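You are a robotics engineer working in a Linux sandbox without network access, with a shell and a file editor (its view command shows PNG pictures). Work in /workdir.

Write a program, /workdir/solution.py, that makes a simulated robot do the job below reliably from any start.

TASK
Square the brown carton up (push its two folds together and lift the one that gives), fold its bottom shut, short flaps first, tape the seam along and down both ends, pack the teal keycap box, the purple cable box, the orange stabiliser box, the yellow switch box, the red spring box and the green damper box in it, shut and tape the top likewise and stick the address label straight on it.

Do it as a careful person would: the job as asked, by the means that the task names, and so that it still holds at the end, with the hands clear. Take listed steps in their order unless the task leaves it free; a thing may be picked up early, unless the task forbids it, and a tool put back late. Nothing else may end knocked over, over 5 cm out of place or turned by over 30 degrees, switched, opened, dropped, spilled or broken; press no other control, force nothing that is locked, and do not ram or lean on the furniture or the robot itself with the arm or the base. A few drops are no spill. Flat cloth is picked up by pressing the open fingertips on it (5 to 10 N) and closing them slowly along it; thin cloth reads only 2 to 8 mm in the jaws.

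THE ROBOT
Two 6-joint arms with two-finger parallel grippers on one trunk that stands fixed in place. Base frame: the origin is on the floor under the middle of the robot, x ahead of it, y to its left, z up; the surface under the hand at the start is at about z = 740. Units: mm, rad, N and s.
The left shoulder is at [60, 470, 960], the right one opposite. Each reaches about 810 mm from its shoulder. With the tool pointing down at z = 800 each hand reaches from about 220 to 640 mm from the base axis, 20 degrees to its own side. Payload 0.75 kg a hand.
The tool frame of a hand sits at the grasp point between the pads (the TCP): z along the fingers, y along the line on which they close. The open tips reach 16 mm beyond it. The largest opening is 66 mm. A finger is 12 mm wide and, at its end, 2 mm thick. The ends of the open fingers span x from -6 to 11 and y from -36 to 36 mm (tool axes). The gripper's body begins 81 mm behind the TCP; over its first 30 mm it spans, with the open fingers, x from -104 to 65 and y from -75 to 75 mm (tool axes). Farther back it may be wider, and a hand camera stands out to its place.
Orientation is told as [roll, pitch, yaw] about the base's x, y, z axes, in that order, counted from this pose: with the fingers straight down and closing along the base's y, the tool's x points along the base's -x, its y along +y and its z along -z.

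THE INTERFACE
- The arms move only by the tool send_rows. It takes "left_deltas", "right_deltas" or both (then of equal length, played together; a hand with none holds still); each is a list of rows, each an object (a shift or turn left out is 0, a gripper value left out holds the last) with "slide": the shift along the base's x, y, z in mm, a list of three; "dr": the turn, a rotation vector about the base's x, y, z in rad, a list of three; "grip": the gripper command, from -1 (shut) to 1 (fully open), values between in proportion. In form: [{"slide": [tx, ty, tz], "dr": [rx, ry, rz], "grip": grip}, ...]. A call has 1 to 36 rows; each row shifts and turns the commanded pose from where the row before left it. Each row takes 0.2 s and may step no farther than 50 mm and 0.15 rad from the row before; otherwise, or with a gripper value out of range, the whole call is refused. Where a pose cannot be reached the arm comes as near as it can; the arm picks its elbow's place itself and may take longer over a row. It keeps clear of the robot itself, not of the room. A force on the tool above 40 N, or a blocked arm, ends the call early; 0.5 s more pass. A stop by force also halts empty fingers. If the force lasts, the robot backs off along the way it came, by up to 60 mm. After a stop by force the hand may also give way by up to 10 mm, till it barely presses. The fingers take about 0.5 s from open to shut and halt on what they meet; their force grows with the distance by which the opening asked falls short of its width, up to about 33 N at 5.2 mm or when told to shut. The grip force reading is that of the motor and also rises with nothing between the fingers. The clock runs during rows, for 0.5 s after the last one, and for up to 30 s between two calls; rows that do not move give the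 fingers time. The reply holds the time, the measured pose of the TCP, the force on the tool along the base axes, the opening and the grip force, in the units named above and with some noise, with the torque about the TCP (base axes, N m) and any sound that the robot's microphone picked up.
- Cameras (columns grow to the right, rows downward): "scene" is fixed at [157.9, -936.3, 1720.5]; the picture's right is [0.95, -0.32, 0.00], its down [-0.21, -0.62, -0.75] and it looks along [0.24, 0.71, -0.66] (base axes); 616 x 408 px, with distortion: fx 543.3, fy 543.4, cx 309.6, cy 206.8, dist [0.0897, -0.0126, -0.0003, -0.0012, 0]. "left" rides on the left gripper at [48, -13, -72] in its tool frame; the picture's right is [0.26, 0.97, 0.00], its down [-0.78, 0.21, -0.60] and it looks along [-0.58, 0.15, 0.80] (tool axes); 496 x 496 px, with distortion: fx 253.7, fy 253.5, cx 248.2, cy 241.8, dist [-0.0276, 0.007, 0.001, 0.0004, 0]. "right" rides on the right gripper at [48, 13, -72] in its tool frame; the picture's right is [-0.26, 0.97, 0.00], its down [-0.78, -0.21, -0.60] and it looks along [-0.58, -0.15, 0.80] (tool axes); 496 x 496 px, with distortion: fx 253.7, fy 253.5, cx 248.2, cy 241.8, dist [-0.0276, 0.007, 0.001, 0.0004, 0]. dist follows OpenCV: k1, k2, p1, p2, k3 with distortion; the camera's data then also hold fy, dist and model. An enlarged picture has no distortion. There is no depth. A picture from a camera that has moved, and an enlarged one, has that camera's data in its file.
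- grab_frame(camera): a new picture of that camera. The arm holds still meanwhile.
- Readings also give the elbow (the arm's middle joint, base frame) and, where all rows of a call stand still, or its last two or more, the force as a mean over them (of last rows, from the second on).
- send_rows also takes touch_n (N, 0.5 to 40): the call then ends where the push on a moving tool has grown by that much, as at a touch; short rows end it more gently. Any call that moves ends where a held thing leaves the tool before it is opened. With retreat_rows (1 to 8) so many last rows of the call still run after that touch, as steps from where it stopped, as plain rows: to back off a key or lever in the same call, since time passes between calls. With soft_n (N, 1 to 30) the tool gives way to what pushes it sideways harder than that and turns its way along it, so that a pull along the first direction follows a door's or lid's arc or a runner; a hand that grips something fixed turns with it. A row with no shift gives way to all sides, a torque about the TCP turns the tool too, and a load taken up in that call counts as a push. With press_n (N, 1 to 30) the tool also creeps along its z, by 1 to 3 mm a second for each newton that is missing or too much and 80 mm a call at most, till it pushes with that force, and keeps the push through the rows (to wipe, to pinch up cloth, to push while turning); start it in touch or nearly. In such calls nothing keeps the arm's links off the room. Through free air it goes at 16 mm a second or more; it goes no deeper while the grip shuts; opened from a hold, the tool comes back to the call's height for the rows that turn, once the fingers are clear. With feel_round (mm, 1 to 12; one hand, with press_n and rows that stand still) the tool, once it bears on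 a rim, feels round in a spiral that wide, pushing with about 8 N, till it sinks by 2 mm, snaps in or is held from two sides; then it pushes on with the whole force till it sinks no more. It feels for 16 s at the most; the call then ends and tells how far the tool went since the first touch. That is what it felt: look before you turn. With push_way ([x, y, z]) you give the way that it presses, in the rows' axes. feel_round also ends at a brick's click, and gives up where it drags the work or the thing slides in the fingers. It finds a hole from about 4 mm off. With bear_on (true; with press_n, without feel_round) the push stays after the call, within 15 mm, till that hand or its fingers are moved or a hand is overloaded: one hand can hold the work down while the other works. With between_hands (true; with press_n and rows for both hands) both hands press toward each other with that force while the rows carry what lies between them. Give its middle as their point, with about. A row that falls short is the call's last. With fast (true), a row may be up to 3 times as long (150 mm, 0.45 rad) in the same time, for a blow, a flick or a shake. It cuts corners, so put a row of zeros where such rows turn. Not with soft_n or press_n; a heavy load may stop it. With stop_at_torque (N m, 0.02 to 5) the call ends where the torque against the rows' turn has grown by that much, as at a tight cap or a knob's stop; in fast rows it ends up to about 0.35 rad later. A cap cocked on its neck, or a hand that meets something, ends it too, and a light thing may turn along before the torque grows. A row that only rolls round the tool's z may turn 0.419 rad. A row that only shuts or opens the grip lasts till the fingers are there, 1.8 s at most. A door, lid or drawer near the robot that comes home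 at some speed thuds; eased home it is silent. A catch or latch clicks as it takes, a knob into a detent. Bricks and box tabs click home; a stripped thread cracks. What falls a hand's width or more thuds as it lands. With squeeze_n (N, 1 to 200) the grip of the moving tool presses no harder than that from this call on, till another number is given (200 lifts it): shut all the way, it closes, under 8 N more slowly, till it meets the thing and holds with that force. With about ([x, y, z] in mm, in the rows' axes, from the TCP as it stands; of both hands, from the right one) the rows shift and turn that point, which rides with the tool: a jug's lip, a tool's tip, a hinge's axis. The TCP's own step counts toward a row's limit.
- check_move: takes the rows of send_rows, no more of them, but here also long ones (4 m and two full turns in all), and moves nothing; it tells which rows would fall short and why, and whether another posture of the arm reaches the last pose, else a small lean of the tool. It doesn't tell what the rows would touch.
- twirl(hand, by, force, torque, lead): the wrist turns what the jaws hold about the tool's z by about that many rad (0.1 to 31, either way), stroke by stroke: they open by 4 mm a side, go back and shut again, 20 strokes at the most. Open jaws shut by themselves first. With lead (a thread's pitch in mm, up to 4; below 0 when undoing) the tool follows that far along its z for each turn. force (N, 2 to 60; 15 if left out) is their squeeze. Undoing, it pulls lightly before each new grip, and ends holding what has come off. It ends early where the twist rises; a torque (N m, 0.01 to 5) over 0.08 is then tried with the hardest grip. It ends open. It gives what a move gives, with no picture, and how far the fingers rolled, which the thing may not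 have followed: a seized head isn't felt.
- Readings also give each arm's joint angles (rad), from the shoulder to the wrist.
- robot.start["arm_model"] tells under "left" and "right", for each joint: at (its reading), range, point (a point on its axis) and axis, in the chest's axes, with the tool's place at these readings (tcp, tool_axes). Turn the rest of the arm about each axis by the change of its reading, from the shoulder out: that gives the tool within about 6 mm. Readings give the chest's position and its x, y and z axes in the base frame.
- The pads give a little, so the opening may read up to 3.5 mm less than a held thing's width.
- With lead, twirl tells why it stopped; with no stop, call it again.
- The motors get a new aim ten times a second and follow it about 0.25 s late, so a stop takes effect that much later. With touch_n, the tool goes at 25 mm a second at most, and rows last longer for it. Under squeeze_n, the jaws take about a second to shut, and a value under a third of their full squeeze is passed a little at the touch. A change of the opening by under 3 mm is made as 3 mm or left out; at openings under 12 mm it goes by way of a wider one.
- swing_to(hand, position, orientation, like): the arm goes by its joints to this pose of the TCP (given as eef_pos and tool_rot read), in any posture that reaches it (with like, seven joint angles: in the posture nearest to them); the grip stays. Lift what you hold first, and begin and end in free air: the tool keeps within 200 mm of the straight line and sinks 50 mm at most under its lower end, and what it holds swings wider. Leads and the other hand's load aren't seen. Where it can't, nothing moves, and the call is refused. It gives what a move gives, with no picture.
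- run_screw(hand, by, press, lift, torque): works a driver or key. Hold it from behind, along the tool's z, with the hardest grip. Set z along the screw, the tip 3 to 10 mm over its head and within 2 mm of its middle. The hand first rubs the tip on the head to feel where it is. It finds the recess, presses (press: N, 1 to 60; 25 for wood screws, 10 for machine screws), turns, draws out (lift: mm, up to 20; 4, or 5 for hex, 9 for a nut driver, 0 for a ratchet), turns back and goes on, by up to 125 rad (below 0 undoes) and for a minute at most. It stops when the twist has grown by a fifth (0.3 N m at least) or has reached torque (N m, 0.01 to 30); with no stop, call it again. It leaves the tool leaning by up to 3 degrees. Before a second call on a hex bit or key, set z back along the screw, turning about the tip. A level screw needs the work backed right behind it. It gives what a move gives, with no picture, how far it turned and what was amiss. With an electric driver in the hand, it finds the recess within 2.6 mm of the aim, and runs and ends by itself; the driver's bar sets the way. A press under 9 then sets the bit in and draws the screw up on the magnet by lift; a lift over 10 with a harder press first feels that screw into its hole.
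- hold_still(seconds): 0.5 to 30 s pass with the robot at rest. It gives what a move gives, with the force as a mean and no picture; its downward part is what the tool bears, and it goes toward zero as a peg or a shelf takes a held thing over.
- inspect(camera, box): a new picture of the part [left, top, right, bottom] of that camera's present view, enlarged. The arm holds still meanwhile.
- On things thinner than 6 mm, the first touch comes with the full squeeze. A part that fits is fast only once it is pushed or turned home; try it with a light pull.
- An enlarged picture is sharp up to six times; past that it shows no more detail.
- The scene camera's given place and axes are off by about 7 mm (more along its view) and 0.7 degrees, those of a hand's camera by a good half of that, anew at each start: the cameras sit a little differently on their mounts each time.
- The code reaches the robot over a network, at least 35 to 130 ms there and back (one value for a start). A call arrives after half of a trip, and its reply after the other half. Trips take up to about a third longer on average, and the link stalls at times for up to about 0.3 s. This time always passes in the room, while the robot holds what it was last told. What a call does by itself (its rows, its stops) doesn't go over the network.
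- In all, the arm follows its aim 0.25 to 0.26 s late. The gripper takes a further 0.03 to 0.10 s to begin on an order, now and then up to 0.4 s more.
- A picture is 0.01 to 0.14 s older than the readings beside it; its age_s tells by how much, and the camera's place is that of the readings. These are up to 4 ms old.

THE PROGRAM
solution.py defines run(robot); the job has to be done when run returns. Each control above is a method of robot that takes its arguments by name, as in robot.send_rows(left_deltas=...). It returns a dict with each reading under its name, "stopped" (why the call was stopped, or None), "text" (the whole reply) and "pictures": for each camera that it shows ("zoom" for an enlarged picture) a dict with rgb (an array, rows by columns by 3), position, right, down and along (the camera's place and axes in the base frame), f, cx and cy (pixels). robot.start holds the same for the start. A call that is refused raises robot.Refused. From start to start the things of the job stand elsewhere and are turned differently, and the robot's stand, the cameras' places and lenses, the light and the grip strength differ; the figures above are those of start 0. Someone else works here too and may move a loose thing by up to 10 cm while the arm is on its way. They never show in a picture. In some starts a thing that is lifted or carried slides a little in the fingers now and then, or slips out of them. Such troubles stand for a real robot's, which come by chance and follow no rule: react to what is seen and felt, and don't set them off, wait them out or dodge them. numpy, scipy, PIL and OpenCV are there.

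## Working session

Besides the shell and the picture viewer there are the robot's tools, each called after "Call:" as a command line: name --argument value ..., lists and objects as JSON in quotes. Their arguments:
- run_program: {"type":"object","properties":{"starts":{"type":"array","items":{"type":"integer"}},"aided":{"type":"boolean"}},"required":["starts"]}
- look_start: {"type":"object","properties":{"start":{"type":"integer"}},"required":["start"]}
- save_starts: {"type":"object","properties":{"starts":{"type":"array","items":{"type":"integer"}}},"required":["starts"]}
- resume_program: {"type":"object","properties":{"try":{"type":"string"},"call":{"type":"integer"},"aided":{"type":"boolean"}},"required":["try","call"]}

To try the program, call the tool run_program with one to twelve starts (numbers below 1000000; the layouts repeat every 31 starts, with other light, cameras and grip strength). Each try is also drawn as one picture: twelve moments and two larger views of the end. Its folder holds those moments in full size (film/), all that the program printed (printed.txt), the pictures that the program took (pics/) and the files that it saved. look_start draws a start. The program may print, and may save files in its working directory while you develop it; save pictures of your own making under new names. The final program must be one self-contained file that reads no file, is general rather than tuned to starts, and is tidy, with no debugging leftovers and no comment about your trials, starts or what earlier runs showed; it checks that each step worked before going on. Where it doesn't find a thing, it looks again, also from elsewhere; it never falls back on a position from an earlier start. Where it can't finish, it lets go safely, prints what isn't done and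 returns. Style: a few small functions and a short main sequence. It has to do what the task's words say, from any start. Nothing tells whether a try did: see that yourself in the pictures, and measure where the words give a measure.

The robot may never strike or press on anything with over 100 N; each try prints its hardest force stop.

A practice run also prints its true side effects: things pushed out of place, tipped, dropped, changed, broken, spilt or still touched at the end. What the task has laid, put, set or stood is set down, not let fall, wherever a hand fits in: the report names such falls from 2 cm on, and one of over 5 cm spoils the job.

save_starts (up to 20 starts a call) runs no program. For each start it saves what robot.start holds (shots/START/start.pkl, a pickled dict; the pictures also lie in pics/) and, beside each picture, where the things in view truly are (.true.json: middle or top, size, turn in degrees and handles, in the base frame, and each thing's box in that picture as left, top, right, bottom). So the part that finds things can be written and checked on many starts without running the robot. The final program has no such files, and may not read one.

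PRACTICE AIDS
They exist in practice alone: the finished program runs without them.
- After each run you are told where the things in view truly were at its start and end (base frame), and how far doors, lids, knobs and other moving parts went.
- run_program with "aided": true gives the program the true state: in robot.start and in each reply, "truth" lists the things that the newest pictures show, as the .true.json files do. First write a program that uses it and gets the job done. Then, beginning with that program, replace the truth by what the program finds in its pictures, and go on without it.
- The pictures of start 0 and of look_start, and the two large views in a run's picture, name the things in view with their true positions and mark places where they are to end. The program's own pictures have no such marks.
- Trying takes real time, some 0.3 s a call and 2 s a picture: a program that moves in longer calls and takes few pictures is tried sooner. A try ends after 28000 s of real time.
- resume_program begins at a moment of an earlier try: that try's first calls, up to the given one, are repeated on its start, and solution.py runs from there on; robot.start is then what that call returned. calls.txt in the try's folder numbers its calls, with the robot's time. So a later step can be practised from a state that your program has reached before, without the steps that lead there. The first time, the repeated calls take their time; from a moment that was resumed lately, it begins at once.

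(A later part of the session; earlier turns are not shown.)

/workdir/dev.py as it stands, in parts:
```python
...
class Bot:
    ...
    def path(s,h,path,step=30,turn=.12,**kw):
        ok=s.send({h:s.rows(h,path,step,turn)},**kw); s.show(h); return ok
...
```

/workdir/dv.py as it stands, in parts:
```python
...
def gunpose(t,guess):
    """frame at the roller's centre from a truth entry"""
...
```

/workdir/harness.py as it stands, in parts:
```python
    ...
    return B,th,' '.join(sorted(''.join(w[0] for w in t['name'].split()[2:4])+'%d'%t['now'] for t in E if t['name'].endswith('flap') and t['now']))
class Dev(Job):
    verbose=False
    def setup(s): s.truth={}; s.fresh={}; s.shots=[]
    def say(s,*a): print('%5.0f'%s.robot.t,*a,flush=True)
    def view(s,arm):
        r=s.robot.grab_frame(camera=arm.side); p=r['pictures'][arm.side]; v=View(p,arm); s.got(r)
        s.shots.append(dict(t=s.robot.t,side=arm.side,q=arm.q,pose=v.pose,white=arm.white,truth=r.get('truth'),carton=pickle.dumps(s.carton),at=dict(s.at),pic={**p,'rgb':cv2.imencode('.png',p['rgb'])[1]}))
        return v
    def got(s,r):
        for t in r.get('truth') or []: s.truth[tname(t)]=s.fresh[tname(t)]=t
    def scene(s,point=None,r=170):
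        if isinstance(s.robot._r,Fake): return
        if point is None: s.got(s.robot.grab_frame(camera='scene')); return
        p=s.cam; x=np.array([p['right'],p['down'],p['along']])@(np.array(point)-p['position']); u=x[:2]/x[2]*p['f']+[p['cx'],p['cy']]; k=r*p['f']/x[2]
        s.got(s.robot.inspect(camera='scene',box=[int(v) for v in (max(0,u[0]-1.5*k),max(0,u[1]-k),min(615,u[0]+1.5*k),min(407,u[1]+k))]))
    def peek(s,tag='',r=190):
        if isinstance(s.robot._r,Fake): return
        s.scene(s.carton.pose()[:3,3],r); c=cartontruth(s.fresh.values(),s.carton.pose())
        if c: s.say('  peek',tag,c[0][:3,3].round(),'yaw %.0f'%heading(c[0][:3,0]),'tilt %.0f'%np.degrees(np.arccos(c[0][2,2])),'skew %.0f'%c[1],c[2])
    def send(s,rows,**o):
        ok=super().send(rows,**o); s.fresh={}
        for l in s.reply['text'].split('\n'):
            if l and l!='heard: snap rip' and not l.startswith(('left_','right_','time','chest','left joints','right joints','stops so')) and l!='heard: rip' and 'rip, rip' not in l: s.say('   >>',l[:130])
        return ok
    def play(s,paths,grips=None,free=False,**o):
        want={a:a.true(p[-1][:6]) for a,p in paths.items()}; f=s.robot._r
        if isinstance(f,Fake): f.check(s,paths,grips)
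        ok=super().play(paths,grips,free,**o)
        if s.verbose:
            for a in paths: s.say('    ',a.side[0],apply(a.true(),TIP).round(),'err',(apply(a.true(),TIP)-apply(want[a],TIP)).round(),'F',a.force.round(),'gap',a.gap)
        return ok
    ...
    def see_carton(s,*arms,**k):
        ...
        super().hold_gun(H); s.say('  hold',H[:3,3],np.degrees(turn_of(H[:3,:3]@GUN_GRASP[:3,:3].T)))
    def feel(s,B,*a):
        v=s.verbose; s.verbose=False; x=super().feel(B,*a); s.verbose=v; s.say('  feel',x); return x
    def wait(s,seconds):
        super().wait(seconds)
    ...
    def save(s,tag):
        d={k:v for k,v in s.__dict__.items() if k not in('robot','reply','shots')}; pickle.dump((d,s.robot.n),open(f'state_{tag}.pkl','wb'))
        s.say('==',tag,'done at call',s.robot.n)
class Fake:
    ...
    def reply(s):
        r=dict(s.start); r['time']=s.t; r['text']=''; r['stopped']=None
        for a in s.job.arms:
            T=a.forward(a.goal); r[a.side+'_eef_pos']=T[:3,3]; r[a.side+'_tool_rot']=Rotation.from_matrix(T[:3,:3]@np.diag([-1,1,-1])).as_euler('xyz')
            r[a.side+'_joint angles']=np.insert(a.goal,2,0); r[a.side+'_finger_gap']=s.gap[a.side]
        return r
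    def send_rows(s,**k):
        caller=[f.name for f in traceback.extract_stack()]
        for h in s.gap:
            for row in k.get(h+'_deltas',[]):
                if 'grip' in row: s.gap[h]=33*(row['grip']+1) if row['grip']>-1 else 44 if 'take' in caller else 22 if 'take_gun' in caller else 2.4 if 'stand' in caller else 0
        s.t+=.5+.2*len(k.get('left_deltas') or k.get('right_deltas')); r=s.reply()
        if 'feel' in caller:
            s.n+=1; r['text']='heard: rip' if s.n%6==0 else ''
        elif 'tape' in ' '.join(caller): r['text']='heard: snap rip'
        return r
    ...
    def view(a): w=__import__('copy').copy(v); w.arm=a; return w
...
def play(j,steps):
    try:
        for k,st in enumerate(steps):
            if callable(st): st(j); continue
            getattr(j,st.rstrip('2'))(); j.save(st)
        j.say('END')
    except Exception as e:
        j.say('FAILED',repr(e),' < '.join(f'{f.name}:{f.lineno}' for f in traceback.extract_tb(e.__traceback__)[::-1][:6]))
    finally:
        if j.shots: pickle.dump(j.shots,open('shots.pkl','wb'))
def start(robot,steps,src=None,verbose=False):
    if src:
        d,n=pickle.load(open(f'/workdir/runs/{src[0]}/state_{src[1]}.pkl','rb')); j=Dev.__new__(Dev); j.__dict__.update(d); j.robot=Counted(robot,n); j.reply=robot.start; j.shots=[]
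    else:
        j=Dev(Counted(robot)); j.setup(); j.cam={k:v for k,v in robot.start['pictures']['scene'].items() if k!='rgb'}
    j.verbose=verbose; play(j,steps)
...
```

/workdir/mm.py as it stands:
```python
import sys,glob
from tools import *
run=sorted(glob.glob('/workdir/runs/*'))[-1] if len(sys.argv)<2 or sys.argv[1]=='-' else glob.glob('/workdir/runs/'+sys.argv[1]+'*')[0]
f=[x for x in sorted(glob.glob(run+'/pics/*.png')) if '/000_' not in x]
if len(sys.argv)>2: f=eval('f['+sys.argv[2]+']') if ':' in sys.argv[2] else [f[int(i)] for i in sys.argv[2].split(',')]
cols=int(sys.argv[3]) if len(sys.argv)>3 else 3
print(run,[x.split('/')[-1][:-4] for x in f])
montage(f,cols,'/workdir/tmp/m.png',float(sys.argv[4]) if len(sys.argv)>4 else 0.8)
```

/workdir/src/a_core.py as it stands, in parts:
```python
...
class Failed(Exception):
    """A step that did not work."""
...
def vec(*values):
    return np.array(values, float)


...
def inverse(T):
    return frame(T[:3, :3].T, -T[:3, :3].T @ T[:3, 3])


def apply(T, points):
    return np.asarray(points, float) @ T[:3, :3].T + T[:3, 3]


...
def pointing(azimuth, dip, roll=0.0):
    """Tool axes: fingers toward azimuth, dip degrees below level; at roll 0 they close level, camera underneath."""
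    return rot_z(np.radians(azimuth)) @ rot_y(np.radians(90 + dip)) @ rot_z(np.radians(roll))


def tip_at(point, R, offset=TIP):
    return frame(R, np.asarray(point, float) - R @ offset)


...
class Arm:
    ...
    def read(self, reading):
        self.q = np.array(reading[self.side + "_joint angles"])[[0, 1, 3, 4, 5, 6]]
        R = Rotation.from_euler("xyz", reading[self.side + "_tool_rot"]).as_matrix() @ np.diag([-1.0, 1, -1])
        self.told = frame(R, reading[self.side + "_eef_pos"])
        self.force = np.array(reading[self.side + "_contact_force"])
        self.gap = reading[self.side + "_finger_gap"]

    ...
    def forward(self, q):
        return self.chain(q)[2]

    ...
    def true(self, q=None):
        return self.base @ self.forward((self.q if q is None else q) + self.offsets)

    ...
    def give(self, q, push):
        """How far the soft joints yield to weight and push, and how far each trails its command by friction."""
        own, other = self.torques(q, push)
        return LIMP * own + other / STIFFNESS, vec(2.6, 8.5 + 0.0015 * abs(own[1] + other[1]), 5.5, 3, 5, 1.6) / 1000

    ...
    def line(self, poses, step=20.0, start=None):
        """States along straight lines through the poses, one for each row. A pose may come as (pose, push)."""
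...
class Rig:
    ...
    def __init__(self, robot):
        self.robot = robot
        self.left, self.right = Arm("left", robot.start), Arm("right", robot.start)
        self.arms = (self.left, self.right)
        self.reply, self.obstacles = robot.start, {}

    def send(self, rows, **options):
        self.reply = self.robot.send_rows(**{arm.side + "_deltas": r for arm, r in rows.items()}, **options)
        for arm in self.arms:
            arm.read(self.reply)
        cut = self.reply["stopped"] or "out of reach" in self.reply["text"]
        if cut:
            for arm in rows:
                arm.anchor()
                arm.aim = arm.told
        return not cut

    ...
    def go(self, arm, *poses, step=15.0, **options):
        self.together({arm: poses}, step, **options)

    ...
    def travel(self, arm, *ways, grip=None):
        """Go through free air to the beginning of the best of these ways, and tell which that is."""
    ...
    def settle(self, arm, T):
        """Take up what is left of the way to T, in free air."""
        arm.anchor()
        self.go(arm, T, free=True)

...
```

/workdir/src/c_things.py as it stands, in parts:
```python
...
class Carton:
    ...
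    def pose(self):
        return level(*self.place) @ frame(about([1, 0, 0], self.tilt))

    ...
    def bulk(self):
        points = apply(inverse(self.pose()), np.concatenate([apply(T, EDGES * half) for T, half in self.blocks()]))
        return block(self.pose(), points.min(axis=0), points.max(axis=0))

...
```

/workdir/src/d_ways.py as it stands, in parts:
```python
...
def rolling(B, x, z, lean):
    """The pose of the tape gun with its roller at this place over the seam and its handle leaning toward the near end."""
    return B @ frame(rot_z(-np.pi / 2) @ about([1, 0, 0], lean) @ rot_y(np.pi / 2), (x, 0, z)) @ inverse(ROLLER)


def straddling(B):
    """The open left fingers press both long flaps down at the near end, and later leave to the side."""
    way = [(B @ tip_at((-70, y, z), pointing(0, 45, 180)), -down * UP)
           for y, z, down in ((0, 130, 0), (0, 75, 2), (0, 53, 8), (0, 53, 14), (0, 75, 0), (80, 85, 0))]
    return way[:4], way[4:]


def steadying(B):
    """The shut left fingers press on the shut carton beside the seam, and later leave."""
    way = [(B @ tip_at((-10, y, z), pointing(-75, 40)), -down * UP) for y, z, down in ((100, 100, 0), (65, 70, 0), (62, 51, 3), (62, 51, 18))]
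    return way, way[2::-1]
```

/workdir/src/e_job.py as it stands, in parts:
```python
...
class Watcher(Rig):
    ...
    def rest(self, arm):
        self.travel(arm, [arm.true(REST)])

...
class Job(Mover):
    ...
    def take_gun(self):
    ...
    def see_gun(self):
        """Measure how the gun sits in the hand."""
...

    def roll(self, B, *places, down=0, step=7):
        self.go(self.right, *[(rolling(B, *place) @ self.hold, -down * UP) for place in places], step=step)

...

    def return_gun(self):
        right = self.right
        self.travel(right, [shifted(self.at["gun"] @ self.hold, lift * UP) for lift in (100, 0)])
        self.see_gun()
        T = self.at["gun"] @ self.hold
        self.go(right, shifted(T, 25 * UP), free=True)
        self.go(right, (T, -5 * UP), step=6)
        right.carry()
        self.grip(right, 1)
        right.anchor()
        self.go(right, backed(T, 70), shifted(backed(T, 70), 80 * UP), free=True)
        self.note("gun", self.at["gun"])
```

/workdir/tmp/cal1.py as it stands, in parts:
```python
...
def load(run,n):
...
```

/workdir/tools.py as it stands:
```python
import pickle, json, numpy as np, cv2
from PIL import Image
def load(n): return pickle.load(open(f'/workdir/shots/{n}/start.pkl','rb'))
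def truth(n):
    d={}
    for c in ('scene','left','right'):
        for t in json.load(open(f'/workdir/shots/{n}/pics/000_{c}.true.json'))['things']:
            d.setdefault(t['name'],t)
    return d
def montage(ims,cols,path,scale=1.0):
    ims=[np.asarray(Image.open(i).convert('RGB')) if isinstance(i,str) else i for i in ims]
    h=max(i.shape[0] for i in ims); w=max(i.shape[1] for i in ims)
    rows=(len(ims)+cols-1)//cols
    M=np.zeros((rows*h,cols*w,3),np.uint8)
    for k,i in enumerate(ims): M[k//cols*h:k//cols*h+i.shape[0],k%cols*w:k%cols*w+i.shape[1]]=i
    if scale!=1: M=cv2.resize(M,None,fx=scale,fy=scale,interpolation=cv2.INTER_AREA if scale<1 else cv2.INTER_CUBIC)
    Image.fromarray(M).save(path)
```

View /workdir/tmp/m.png

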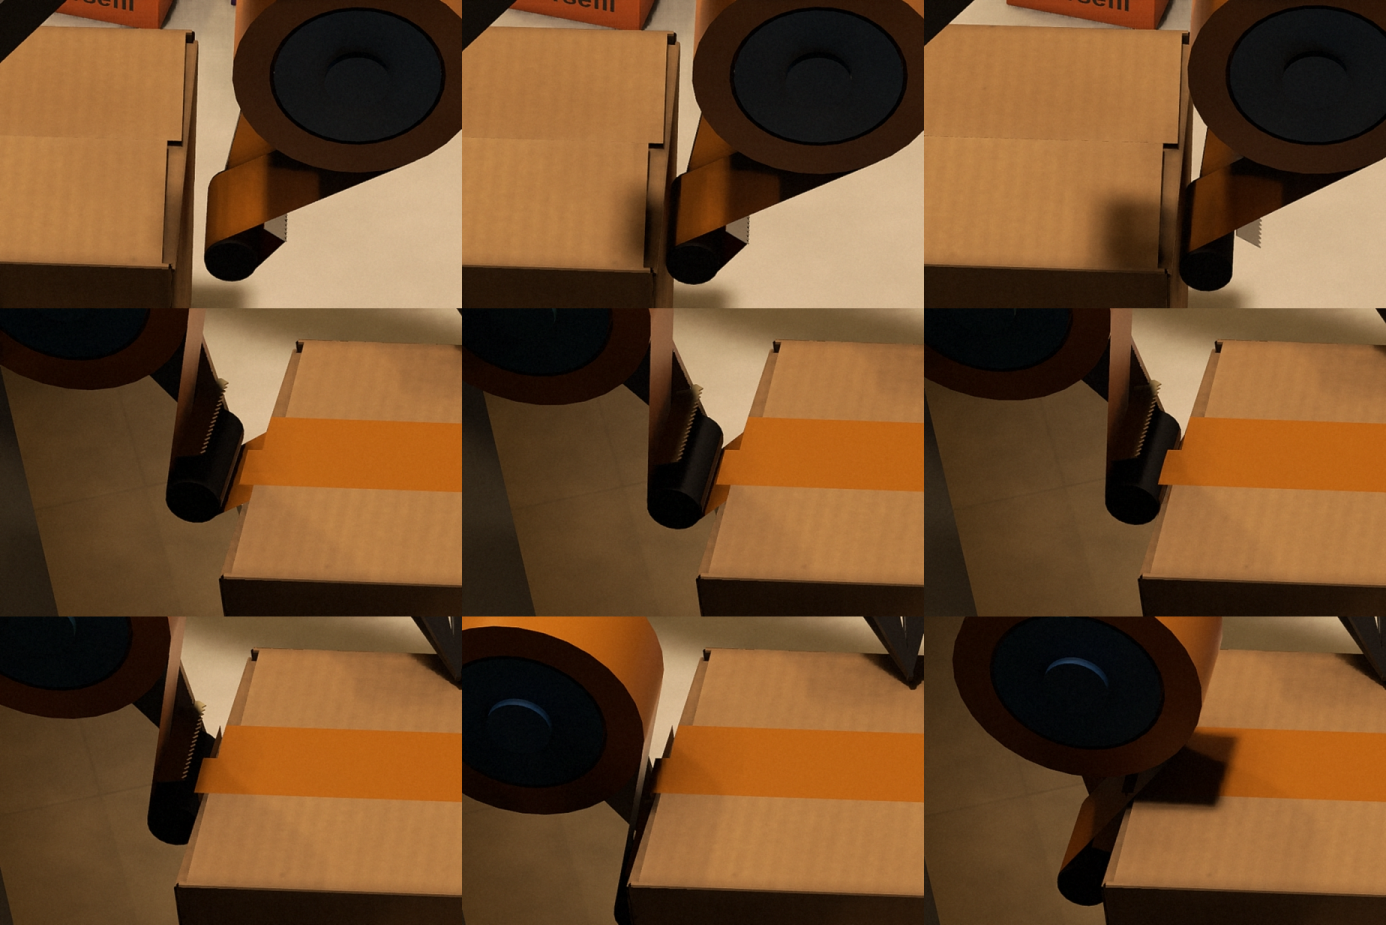

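```bash
cd /workdir; for r in 054 055 056 057; do echo == $r; grep -n -B3 -A3 "snap" runs/${r}_start0/printed.txt | cut -c1-200 | head -30; done; ls runs | tail -22 | tr '\n' ' '
```

```text
== 054
== 055
9-  roller [-129.   16.   48.] read [-115.    1.   52.] hub [ 0.01 -1.   -0.05] lean 48.0 F [-12.  12.  -1.]
10-  roller [-128.   19.   -7.] read [-112.    1.   -0.] hub [ 0.02 -1.   -0.05] lean 47.0 F [-5.  0. -2.]
11-    K [458. -45. 869.] top [-0. -0. -1.] left az 151 th 89 e0.7 bb=90 fb=90 lb=89 rb=100
12:   >> heard: snap
13-  roller [-133.   17.   -4.] read [-115.    2.    1.] hub [ 0.01 -1.   -0.05] lean 35.0 F [-9. 12. -2.]
14-  roller [-135.   15.    3.] read [-118.    3.    5.] hub [-0.01 -1.   -0.05] lean 25.0 F [-9. 12. -1.]
15-  roller [-140.   15.   10.] read [-122.    6.   11.] hub [-0.05 -1.   -0.05] lean 14.0 F [-8.  7.  0.]
== 056
== 057
059_start0 060_start0 061_start0 062_start0 063_start0 063_start1 063_start5 064_start12 064_start18 064_start2 064_start3 065_start12 065_start18 065_start2 066_start0 067_start0 068_start0 069_start0 070_start0 071_start0 072_start0 073_start0 
```

```bash
cd /workdir; python3 - <<'E'
import pickle,json
S=pickle.load(open('runs/073_start0/shots.pkl','rb'))
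for s in S[-1:]:
    for t in s['truth']: 
        if 'gun' in t['name'] or 'tape' in t['name']: print(t)
for s in S[:1]:
    for t in s['truth']: 
        if 'gun' in t['name'] or 'tape' in t['name']: print(t)
E
grep -n "def gunpose" -A14 dv.py; sed -n 140,171p runs/073_start0/calls.txt | tr '\n' ';'
```

```text
{'name': 'blue tape gun', 'centre': [509.0, -66.0, 1105.0], 'size': [307.0, 125.0, 58.0], 'yaw': -19.0, 'tilt': 92, 'foot_top_z': [940.0, 1270.0], 'handles': [[452.0, -46.0, 1177.0]]}
{'name': 'blue tape gun', 'centre': [495.0, -271.0, 769.0], 'size': [307.0, 125.0, 58.0], 'yaw': 10.0, 'tilt': 0, 'foot_top_z': [740.0, 798.0], 'handles': [[406.0, -304.0, 769.0]]}
59:def gunpose(t,guess):
60-    """frame at the roller's centre from a truth entry"""
61-    def res(v):
62-        Q=turn(v)@guess
63-        return np.r_[Q@[-93.4,-17,0]-(np.array(t['handles'][0])-t['centre']),
64-                     (np.degrees(np.arccos(abs(Q[2,2])))-min(t['tilt'],180-t['tilt']))*1.5,
65-                     1.5*np.hypot(*Q[:2,0])*((np.degrees(np.arctan2(Q[1,0],Q[0,0]))-t['yaw']+180)%360-180),v*3]
66-    Q=turn(least_squares(res,np.zeros(3)).x)@guess
67-    return frame(Q,np.array(t['centre'])+Q@GUN_C)
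68-def gun_axes(az,a):
69-    """gun upright, drawn toward azimuth az, handle leaning a degrees that way"""
70-    return rot_z(D(az+90))@about([1,0,0],a)@rot_y(D(90))
71-H60=pointing(0,90).T@rot_y(D(60))
72-def gun_now(b,arm,show=True):
73-    t=b.thing('blue tape gun')
140 311.7 s inspect;141 312.9 s send_rows;142 313.0 s inspect;143 317.6 s send_rows;144 317.7 s inspect;145 321.9 s send_rows;146 322.0 s inspect;147 324.8 s send_rows;148 332.1 s send_rows;149 334.9 s send_rows;150 341.7 s send_rows;151 341.8 s inspect;152 344.2 s send_rows;153 344.3 s inspect;154 346.3 s send_rows;155 346.4 s inspect;156 347.8 s send_rows;157 347.9 s inspect;158 349.1 s send_rows;159 349.2 s inspect;160 350.4 s send_rows;161 350.5 s inspect;162 351.7 s send_rows;163 351.8 s inspect;164 353.0 s send_rows;165 353.1 s inspect;166 354.3 s send_rows;167 354.4 s inspect;168 357.6 s send_rows;169 357.6 s inspect;170 361.1 s send_rows;171 361.2 s inspect;
```

```bash
cd /workdir; python3 - <<'E'
import re
s=open('src/e_job.py').read()
a=s.index("    def roll(self, B"); b=s.index("    def return_gun")
s=s[:a]+'''    def roll(self, B, *places, push=(0, 0), step=7):
        """Take the roller through these places, pushing along the seam and upward with these forces."""
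        self.sounds = ""
        self.go(self.right, *[(rolling(B, *place) @ self.hold, B[:3, [0, 2]] @ push) for place in places], step=step)

    def start_tape(self, B):
        """Stick the end of the tape on the far wall and draw it up to the edge."""
        for force in (5, 8, 11):
            self.roll(B, (160, 40, 15), (150, 5, 5), (138, 0, 5), step=12)
            self.roll(B, (128, 0, 5), (128, 0, 5), (128, 22, 8), push=(-force, 0), step=4)
            if "rip" in self.sounds:
                return self.roll(B, (128, 45, 12), (124, 56, 16), push=(-force, 0), step=6)
        raise Failed("the tape does not take")

    def cut_tape(self, B):
        """Tip the gun till its blade meets the tape, which is kept taut."""
        for x, z, lean in ((-128, -15, 47), (-129, -18, 40), (-131, -21, 33), (-134, -24, 26), (-140, -27, 18)):
            self.roll(B, (x, z, lean), push=(5, -3))
            if "snap" in self.sounds:
                return self.roll(B, (-165, z, lean), (-175, 90, lean), step=12)
        raise Failed("the tape was not cut")

    def tape(self):
        """Run the tape up the far end, along the seam and down the near end, and cut it."""
        left, right, B = self.left, self.right, self.carton.pose()
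        self.take_gun()
        self.see_gun()
        B = self.see_carton(left, flaps=vec(8, 0.01, 8, 0.01))
        way, aside = straddling(B)
        self.travel(left, way + aside, grip=1)
        self.settle(left, way[0][0])
        self.go(left, *way[1:], step=8)
        self.carton.flaps[[RIGHT, LEFT]] = 90
        self.obstacles["carton"] = self.carton.bulk()
        self.travel(right, [rolling(B, *place) @ self.hold for place in
                            ((160, 95, 30), (160, 40, 15), (150, 5, 5), (115, 65, 15), (0, 65, 15), (-115, 65, 45), (-130, -10, 55), (-130, -10, 30))])
        self.see_gun()
        self.start_tape(B)
        self.roll(B, (120, 72, 20), (106, 72, 20), step=6)
        self.roll(B, (106, 63, 20), (-5, 63, 15), push=(0, -12))
        self.go(left, *aside, step=12)
        way, back = steadying(B)
        self.travel(left, way, grip=-1)
        self.go(left, *way[1:], step=10)
        self.roll(B, (-105, 63, 45), push=(0, -12))
        self.roll(B, (-130, 60, 52), push=(0, -6))
        self.roll(B, (-134, 46, 55))
        self.roll(B, (-128, 42, 55), (-128, -10, 55), push=(5, -2), step=6)
        self.cut_tape(B)
        self.go(left, *back, free=True)
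        self.rest(left)
        self.return_gun()

'''+s[b:]
open('src/e_job.py','w').write(s)
s=open('src/a_core.py').read()
s=s.replace("self.reply, self.obstacles = robot.start, {}","self.reply, self.obstacles, self.sounds = robot.start, {}, \"\"")
s=s.replace("""        cut = self.reply["stopped"] or""","""        self.sounds += " ".join(line for line in self.reply["text"].splitlines() if line.startswith("heard"))
        cut = self.reply["stopped"] or""")
open('src/a_core.py','w').write(s)
s=open('harness.py').read()
s=s.replace("""    def feel(s,B,*a):
        v=s.verbose; s.verbose=False; x=super().feel(B,*a); s.verbose=v; s.say('  feel',x); return x
""","""    def roll(s,B,*places,**k):
        super().roll(B,*places,**k)
        if not s.rolls or isinstance(s.robot._r,Fake): return
        import dv
        R=s.right; G=R.true()@inverse(s.hold); p=places[-1]; s.scene(apply(B,[p[0],0,30]),70); t=s.fresh.get('gun'); x=''
        if t: Gt=dv.gunpose(t,G[:3,:3]); x=apply(inverse(B),Gt[:3,3]).round(),round(-np.degrees(np.arcsin(B[:3,0]@Gt[:3,0])))
        s.say(s.robot.n,p,'read',apply(inverse(B)@G,ROLLER[:3,3]).round(),'true',*x,R.gap,s.sounds.replace('heard: ','')[:30]); s.keep()
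    def keep(s): STATES[s.robot.n]=pickle.dumps({k:v for k,v in s.__dict__.items() if k not in('robot','reply','shots')})
""")
s=s.replace("class Dev(Job):\n    verbose=False","STATES={}\nclass Dev(Job):\n    verbose=rolls=False; sounds=''")
s=s.replace("""        d={k:v for k,v in s.__dict__.items() if k not in('robot','reply','shots')}; pickle.dump((d,s.robot.n),open(f'state_{tag}.pkl','wb'))
""","        s.keep()\n")
s=s.replace("        if j.shots: pickle.dump(j.shots,open('shots.pkl','wb'))","        if j.shots: pickle.dump(j.shots,open('shots.pkl','wb'))\n        if STATES and not isinstance(j.robot._r,Fake): pickle.dump(STATES,open('states.pkl','wb'))")
s=s.replace("""        d,n=pickle.load(open(f'/workdir/runs/{src[0]}/state_{src[1]}.pkl','rb')); j=""","""        if isinstance(src[1],str): d,n=pickle.load(open(f'/workdir/runs/{src[0]}/state_{src[1]}.pkl','rb'))
        else: n=src[1]; d=pickle.loads(pickle.load(open(f'/workdir/runs/{src[0]}/states.pkl','rb'))[n])
        j=""")
s=s.replace("""        if 'feel' in caller:
            s.n+=1; r['text']='heard: rip' if s.n%6==0 else ''
        elif 'tape' in""","""        if 'tape' in""")
s=s.replace("        if s.verbose:\n            for a in paths:","        s.keep()\n        if s.verbose:\n            for a in paths:")
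s=s.replace("if l and l!='heard: snap rip' and","if l and not(s.rolls and l.startswith('heard')) and l!='heard: snap rip' and")
open('harness.py','w').write(s)
E
cat > solution.py <<'E'
import sys; sys.path.insert(0,'/workdir')
from harness import *
Dev.rolls=True
def run(robot):
    start(robot,['tape',lambda j:j.peek()],('070_start0','shut_bottom'))
E
python3 harness.py 0 | tail -12; ls -la runs/070_start0/*.pkl
```

```text
--- start 0
    3 FAILED AttributeError("Can't get local object 'dry.<locals>.view'") keep:93 < play:61 < survey:41 < play:154
-rw-r--r-- 1 agent agent 2667587 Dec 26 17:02 runs/070_start0/shots.pkl
-rw-r--r-- 1 agent agent   80456 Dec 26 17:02 runs/070_start0/state_shut_bottom.pkl
```

```bash
cd /workdir; sed -i "s/    def keep(s): STATES\[s.robot.n\]=pickle.dumps(/    def keep(s):\n        if not isinstance(s.robot._r,Fake): STATES[s.robot.n]=pickle.dumps(/" harness.py; python3 harness.py 0 | tail -12
```

```text
--- start 0
      ! break_open:242>perform:104 {'rthings': -2}
      ! shut_bottom:310>stand:295 {'rjump': 3}
      ! fold:304>perform:104 {'lcarton': 3, 'rcarton': 3}
      ! shut_bottom:312>fold:306 {'lcarton': 3, 'rcarton': 3}
      ! tape:381>take_gun:331 {'rthings': 4}
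  264   hold [-45. -17.  -1.] [0. 0. 0.]
      ! tape:381>take_gun:334 {'rthings': 4}
  268   hold [-45. -17.  -1.] [0. 0. 0.]
  283   hold [-45. -17.  -1.] [0. 0. 0.]
  343   hold [-45. -17.  -1.] [0. 0. 0.]
  351 END
```

Call:
resume_program --try "070" --call 111 --aided true

```text
refused: try: one of 064_start3, 065_start2, 065_start12, 065_start18, 066_start0, 067_start0, 068_start0, 069_start0, 070_start0, 071_start0, 072_start0, 073_start0
```

Call:
resume_program --try "070_start0" --call 111 --aided true

```text
start 0: the program ran to its end; ended at 354 s after 46 calls; force stops 0; side effects: post carton back bottom is still touched; post gun is still touched; picture: runs/074_start0/film.png
truly, at the start (base frame, mm): brown carton middle [476.0, 90.0, 742.0], turned -90.0 degrees; teal keycap box middle [350.0, 297.0, 758.0], turned -171.0 degrees; brown carton inside top [434.0, 90.0, 823.0], turned -90.0 degrees; purple cable box middle [675.0, 276.0, 758.0], turned -111.0 degrees; orange stabiliser box middle [565.0, 276.0, 758.0], turned -35.0 degrees; yellow switch box middle [327.0, 436.0, 758.0], turned 48.0 degrees; red spring box middle [566.0, 486.0, 758.0], turned 163.0 degrees; green damper box middle [657.0, 169.0, 758.0], turned -115.0 degrees; address label middle [561.0, -400.0, 815.0], turned -90.0 degrees; brown carton back bottom flap middle [387.0, -70.0, 751.0], turned to 0.0 degrees (shut 90.0, open 0.0); brown carton front bottom flap middle [387.0, 90.0, 742.0], turned to 0.0 degrees (shut 90.0, open 0.0); brown carton left bottom flap middle [391.0, 125.0, 748.0], turned to 0.0 degrees (shut 90.0, open 0.0); brown carton right bottom flap middle [391.0, -105.0, 745.0], turned to -0.0 degrees (shut 90.0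, open 0.0); brown carton back wall middle [476.0, -70.0, 751.0], turned to 178.0 degrees (shut 90.0, open 0.0); brown carton left wall middle [476.0, 125.0, 748.0], turned to 2.0 degrees (shut 90.0, open 0.0); brown carton right wall middle [476.0, -105.0, 745.0], turned to 2.0 degrees (shut 90.0, open 0.0)
truly, at the end (base frame, mm): brown carton middle [354.0, -92.0, 869.0], turned -21.0 degrees; teal keycap box middle [394.0, 474.0, 758.0], turned 90.0 degrees; brown carton inside top [383.0, -16.0, 911.0], turned -21.0 degrees; purple cable box middle [675.0, 276.0, 758.0], turned -111.0 degrees; orange stabiliser box middle [565.0, 276.0, 758.0], turned -35.0 degrees; yellow switch box middle [327.0, 436.0, 758.0], turned 48.0 degrees; red spring box middle [566.0, 486.0, 758.0], turned 163.0 degrees; green damper box middle [657.0, 169.0, 758.0], turned -115.0 degrees; address label middle [561.0, -400.0, 815.0], turned -90.0 degrees; brown carton back bottom flap middle [404.0, 20.0, 917.0], turned to 90.3 degrees (shut 90.0, open 0.0); brown carton back wall middle [419.0, 58.0, 869.0], turned to 92.3 degrees (shut 90.0, open 0.0); blue tape gun middle [246.0, 33.0, 1012.0], turned -19.0 degrees; brown carton left bottom flap middle [315.0, 9.0, 913.0], turned to 90.1 degrees (shut 90.0, open 0.0); brown carton front bottom flap middle [368.0, -54.0, 917.0], turned to 90.2 degrees (shut 90.0, open 0.0); brown carton right bottom flap middle [458.0, -44.0, 913.0], turned to 90.0 degrees (shut 90.0, open 0.0); brown carton left wall middle [277.0, 25.0, 869.0], turned to 87.7 degrees (shut 90.0, open 0.0)
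truly, parts that move: brown carton back bottom flap turns from 90 (shut) to 0 (open) degrees: 0 at the start, 0 to 90.3 on the way, 90.3 at the end; brown carton front bottom flap turns from 90 (shut) to 0 (open) degrees: 0 at the start, 0 to 90.3 on the way, 90.2 at the end; brown carton left bottom flap turns from 90 (shut) to 0 (open) degrees: 0 at the start, 0 to 90.1 on the way, 90.1 at the end; brown carton right bottom flap turns from 90 (shut) to 0 (open) degrees: -0 at the start, -0 to 90.1 on the way, 90 at the end; brown carton back wall turns from 90 (shut) to 0 (open) degrees: 178 at the start, 92.3 to 178 on the way, 92.3 at the end; brown carton left wall turns from 90 (shut) to 0 (open) degrees: 2 at the start, 2 to 87.7 on the way, 87.7 at the end; brown carton right wall turns from 90 (shut) to 0 (open) degrees: 2 at the start, 2 to 87.6 on the way, 87.6 at the end; brown carton front top flap turns from 90 (shut) to 0 (open) degrees: 0.9 at the start, 0.9 to 0.9 on the way, 0.9 at the end
  280   hold [-45. -17.  -1.] [0. 0. 0.]
  284   hold [-43.3 -17.9  -1.3] [ 1.  -5.  -0.4]
  285   carton [386. -19. 870. -22.] skew 88 [52. 92. 53. 92.] [0.8] | err [ 3.13 -0.94  1.13] [ 0.12 -0.05 -0.42] skew 88 bb51 fb51 ft0 lb89 rb89
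  301   hold [-46.58 -18.36   4.21] [ 1.5  -7.57 -0.36]
  304 128 (138, 0, 5) read [141.   2.   6.] true [137.  -2.   5.] -5 21.6 
  308 130 (128, 22, 8) read [128.   1.  25.] true [130.  -2.  25.] -10 21.8 rip
  311 132 (124, 56, 16) read [108.   8.  64.] true [106.   4.  62.] -16 21.6 rip
  313 134 (106, 72, 20) read [107.   2.  76.] true [104.   0.  76.] -20 21.6 
  318 136 (-5, 63, 15) read [ 0. -3. 61.] true [-1. -7. 60.] -16 21.6 rip, rip, rip
  337 141 (-105, 63, 45) read [-106.   -3.   58.] true [-105.   -7.   60.] -47 21.6 rip, rip, rip, rip
  340 143 (-130, 60, 52) read [-136.   -3.   51.] true [-140.   -9.   50.] -51 21.6 
  342 145 (-134, 46, 55) read [-134.   -2.   47.] true [-137.   -5.   45.] -55 21.6 
  345 147 (-128, -10, 55) read [-125.   -1.  -10.] true [-131.   -3.  -15.] -54 21.6 
  347 149 (-128, -15, 47) read [-124.   -1.  -16.] true [-132.   -4.  -21.] -45 21.6 
  349 151 (-129, -18, 40) read [-128.    0.  -15.] true [-136.   -3.  -19.] -38 21.6 
  350 153 (-131, -21, 33) read [-135.    3.  -14.] true [-144.   -2.  -17.] -31 21.8 
  352 155 (-134, -24, 26) read [-143.    6.  -11.] true [-152.   -1.  -14.] -24 21.8 
  354 157 (-140, -27, 18) read [-150.    9.   -7.] true [-161.   -0.   -8.] -15 21.8 
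  354 FAILED Failed('the tape was not cut') cut_tape:376 < tape:404 < play:155
```

```bash
cd /workdir; python3 mm.py 074 -8: 4 0.7
```

```text
/workdir/runs/074_start0 ['186_zoom', '188_zoom', '191_zoom', '193_zoom', '195_zoom', '197_zoom', '199_zoom', '201_zoom']
```

View /workdir/tmp/m.png

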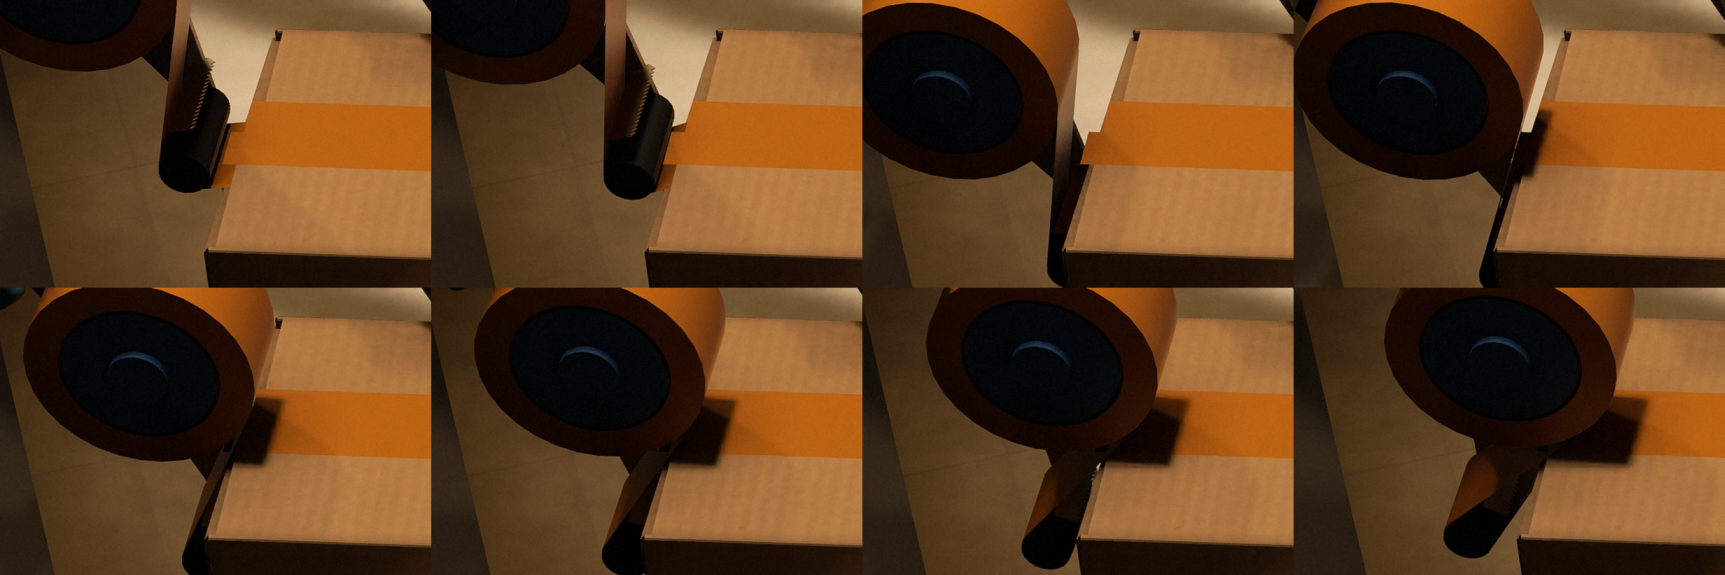

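```bash
cd /workdir; python3 - <<'E'
s=open('src/e_job.py').read()
s=s.replace("((-128, -15, 47), (-129, -18, 40), (-131, -21, 33), (-134, -24, 26), (-140, -27, 18))","((-128, 0, 46), (-130, 0, 39), (-132, 0, 32), (-135, 2, 25), (-138, 5, 18))")
s=s.replace("self.roll(B, (x, z, lean), push=(5, -3))","self.roll(B, (x, z, lean), push=(8, -2))")
s=s.replace("self.roll(B, (-128, 42, 55), (-128, -10, 55), push=(5, -2), step=6)","self.roll(B, (-128, 42, 55), (-128, 0, 55), push=(8, -2), step=6)")
open('src/e_job.py','w').write(s)
E
cat > solution.py <<'E'
import sys; sys.path.insert(0,'/workdir')
from harness import *
Dev.rolls=True
def rest(j):
    B=j.carton.pose(); left=j.left
    j.roll(B, (-128, 42, 55), push=(8, -2), step=6)
    j.roll(B, (-128, 20, 55), push=(8, -2), step=6)
    j.roll(B, (-128, 0, 55), push=(8, -2), step=6)
    j.cut_tape(B)
    j.go(left, *steadying(B)[1], free=True)
    j.rest(left)
    j.return_gun()
    j.travel(left,[B@tip_at([-190,90,60],pointing(-45,15,180))],grip=1); j.view(left)
    j.peek()
def run(robot):
    start(robot,[rest],('074_start0',145))
E
```

```text
(no output)
```

Call:
resume_program --try "074_start0" --call 145 --aided true

```text
start 0: the program ran to its end; ended at 357 s after 16 calls; force stops 0; side effects: post carton back bottom is still touched; post gun is still touched; picture: runs/075_start0/film.png
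truly, at the start (base frame, mm): brown carton middle [476.0, 90.0, 742.0], turned -90.0 degrees; teal keycap box middle [350.0, 297.0, 758.0], turned -171.0 degrees; brown carton inside top [434.0, 90.0, 823.0], turned -90.0 degrees; purple cable box middle [675.0, 276.0, 758.0], turned -111.0 degrees; orange stabiliser box middle [565.0, 276.0, 758.0], turned -35.0 degrees; yellow switch box middle [327.0, 436.0, 758.0], turned 48.0 degrees; red spring box middle [566.0, 486.0, 758.0], turned 163.0 degrees; green damper box middle [657.0, 169.0, 758.0], turned -115.0 degrees; address label middle [561.0, -400.0, 815.0], turned -90.0 degrees; brown carton back bottom flap middle [387.0, -70.0, 751.0], turned to 0.0 degrees (shut 90.0, open 0.0); brown carton front bottom flap middle [387.0, 90.0, 742.0], turned to 0.0 degrees (shut 90.0, open 0.0); brown carton left bottom flap middle [391.0, 125.0, 748.0], turned to 0.0 degrees (shut 90.0, open 0.0); brown carton right bottom flap middle [391.0, -105.0, 745.0], turned to -0.0 degrees (shut 90.0, open 0.0); brown carton back wall middle [476.0, -70.0, 751.0], turned to 178.0 degrees (shut 90.0, open 0.0); brown carton left wall middle [476.0, 125.0, 748.0], turned to 2.0 degrees (shut 90.0, open 0.0); brown carton right wall middle [476.0, -105.0, 745.0], turned to 2.0 degrees (shut 90.0, open 0.0)
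truly, at the end (base frame, mm): brown carton middle [392.0, -110.0, 869.0], turned -16.0 degrees; teal keycap box middle [394.0, 474.0, 758.0], turned 90.0 degrees; brown carton inside top [415.0, -32.0, 911.0], turned -16.0 degrees; purple cable box middle [675.0, 276.0, 758.0], turned -111.0 degrees; orange stabiliser box middle [565.0, 276.0, 758.0], turned -35.0 degrees; yellow switch box middle [327.0, 436.0, 758.0], turned 48.0 degrees; red spring box middle [566.0, 486.0, 758.0], turned 163.0 degrees; green damper box middle [657.0, 169.0, 758.0], turned -115.0 degrees; address label middle [561.0, -400.0, 815.0], turned -90.0 degrees; brown carton back bottom flap middle [419.0, 10.0, 917.0], turned to 90.3 degrees (shut 90.0, open 0.0); blue tape gun middle [258.0, 21.0, 1028.0], turned -33.0 degrees; brown carton back wall middle [430.0, 49.0, 869.0], turned to 87.7 degrees (shut 90.0, open 0.0); brown carton left bottom flap middle [339.0, -9.0, 913.0], turned to 90.0 degrees (shut 90.0, open 0.0); brown carton front bottom flap middle [402.0, -76.0, 937.0], turned to 61.3 degrees (shut 90.0, open 0.0); brown carton left wall middle [299.0, 1.0, 869.0], turned to 92.3 degrees (shut 90.0, open 0.0); brown carton right bottom flap middle [484.0, -53.0, 913.0], turned to 90.0 degrees (shut 90.0, open 0.0)
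truly, parts that move: brown carton back bottom flap turns from 90 (shut) to 0 (open) degrees: 0 at the start, 0 to 90.3 on the way, 90.3 at the end; brown carton front bottom flap turns from 90 (shut) to 0 (open) degrees: 0 at the start, 0 to 90.3 on the way, 61.3 at the end; brown carton left bottom flap turns from 90 (shut) to 0 (open) degrees: 0 at the start, 0 to 90 on the way, 90 at the end; brown carton right bottom flap turns from 90 (shut) to 0 (open) degrees: -0 at the start, -0 to 90.1 on the way, 90 at the end; brown carton back wall turns from 90 (shut) to 0 (open) degrees: 178 at the start, 87.7 to 178 on the way, 87.7 at the end; brown carton left wall turns from 90 (shut) to 0 (open) degrees: 2 at the start, 2 to 92.3 on the way, 92.3 at the end; brown carton right wall turns from 90 (shut) to 0 (open) degrees: 2 at the start, 2 to 87.6 on the way, 87.6 at the end; brown carton front top flap turns from 90 (shut) to 0 (open) degrees: 0.9 at the start, 0.9 to 0.9 on the way, 0.9 at the end
  343 147 (-128, 42, 55) read [-122.    1.   45.] true [-130.  -14.   37.] -53 21.8 
  345 149 (-128, 20, 55) read [-120.   -1.   22.] true [-128.  -16.   15.] -53 21.8 
  347 151 (-128, 0, 55) read [-120.   -1.    2.] true [-128.  -17.   -5.] -53 21.8 
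  349 153 (-128, 0, 46) read [-117.   -0.    3.] true [-127.  -13.   -3.] -44 21.8 
  351 155 (-130, 0, 39) read [-124.   -1.    2.] true [-134.  -14.   -3.] -37 21.8 
  353 157 (-132, 0, 32) read [-125.   -1.    4.] true [-135.  -11.   -1.] -30 21.8 
  355 159 (-135, 2, 25) read [-130.    1.    6.] true [-140.   -8.    2.] -23 21.8 
  357 161 (-138, 5, 18) read [-132.    3.   11.] true [-143.   -4.    8.] -16 21.8 
  357 FAILED Failed('the tape was not cut') cut_tape:376 < rest:9 < play:154
```

```bash
cd /workdir; python3 mm.py 075 -8: 4 0.6
```

```text
/workdir/runs/075_start0 ['191_zoom', '194_zoom', '196_zoom', '198_zoom', '200_zoom', '202_zoom', '204_zoom', '206_zoom']
```

View /workdir/tmp/m.png

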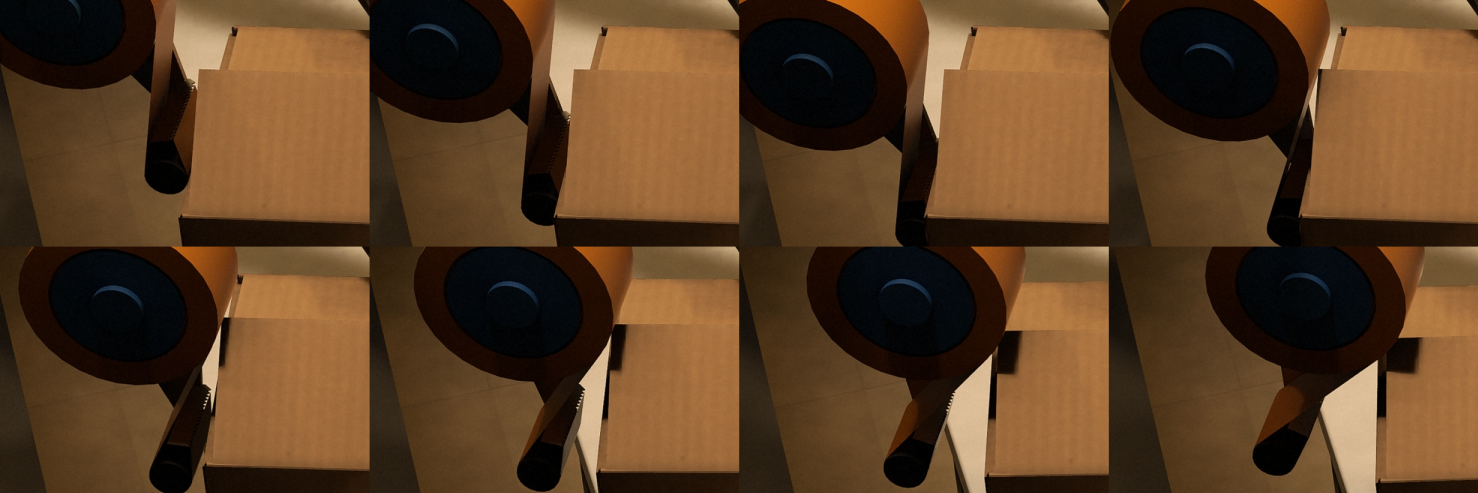

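```bash
cd /workdir; cat > tmp/c1.py <<'E'
import sys; sys.path.insert(0,'/workdir')
from harness import *
S=pickle.load(open('runs/074_start0/states.pkl','rb'))
for n in (128,136,145,147):
    d=pickle.loads(S[n]); R=d['right']; B=d['carton'].pose(); q=R.goal
    C=np.array([ (apply(R.forward(q+R.give(q,B[:3,k])[0]),R.point)-apply(R.forward(q+R.give(q,np.zeros(3))[0]),R.point))@B[:3,:3] for k in range(3)])
    print(n,np.degrees(q).round(),C.round(2).tolist())
E
python3 tmp/c1.py
```

```text
128 [ 35.  33.  48.  15.  70. -39.] [[3.72, -1.34, 0.16], [-1.35, 1.68, 0.78], [0.07, 0.65, 1.79]]
136 [ 58.  16.  65.  -7.  66. -16.] [[3.81, -0.74, 0.36], [-0.72, 1.13, 0.6], [0.33, 0.48, 1.63]]
145 [100.  32.  66. -62.  82.  22.] [[2.54, -0.17, 0.74], [-0.12, 1.05, 0.67], [0.78, 0.51, 2.13]]
147 [100.  34.  74. -64.  77.  30.] [[2.52, -0.21, 0.64], [-0.17, 1.2, 0.83], [0.67, 0.67, 2.1]]
```

```bash
cd /workdir; python3 - <<'E'
s=open('src/e_job.py').read()
s=s.replace("for force in (5, 8, 11):","for force in (9, 11, 13):")
s=s.replace("self.roll(B, (128, 0, 5), (128, 0, 5), (128, 22, 8), push=(-force, 0), step=4)","self.roll(B, (128, 0, 5), (128, 40, 12), push=(-force, 0), step=4)")
s=s.replace("return self.roll(B, (128, 45, 12), (124, 56, 16), push=(-force, 0), step=6)","return self.roll(B, (118, 68, 20), (108, 70, 20), step=5)")
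s=s.replace("""        self.roll(B, (120, 72, 20), (106, 72, 20), step=6)
        self.roll(B, (106, 63, 20), (-5, 63, 15), push=(0, -12))""","""        self.roll(B, (108, 63, 20), (-5, 63, 15), push=(0, -12))""")
s=s.replace("self.roll(B, (x, z, lean), push=(8, -2))","self.roll(B, (x, z, lean), push=(11, -1))")
s=s.replace("self.roll(B, (-128, 42, 55), (-128, 0, 55), push=(8, -2), step=6)","self.roll(B, (-128, 44, 55), (-128, 0, 55), push=(12, -1), step=5)")
open('src/e_job.py','w').write(s)
E
cat > solution.py <<'E'
import sys; sys.path.insert(0,'/workdir')
from harness import *
Dev.rolls=True
def rest(j):
    B=j.carton.pose(); left=j.left
    j.travel(left,[B@tip_at([-190,90,60],pointing(-45,15,180))],grip=1); j.view(left)
    j.peek()
def run(robot):
    start(robot,['tape',rest],('070_start0','shut_bottom'))
E
```

```text
(no output)
```

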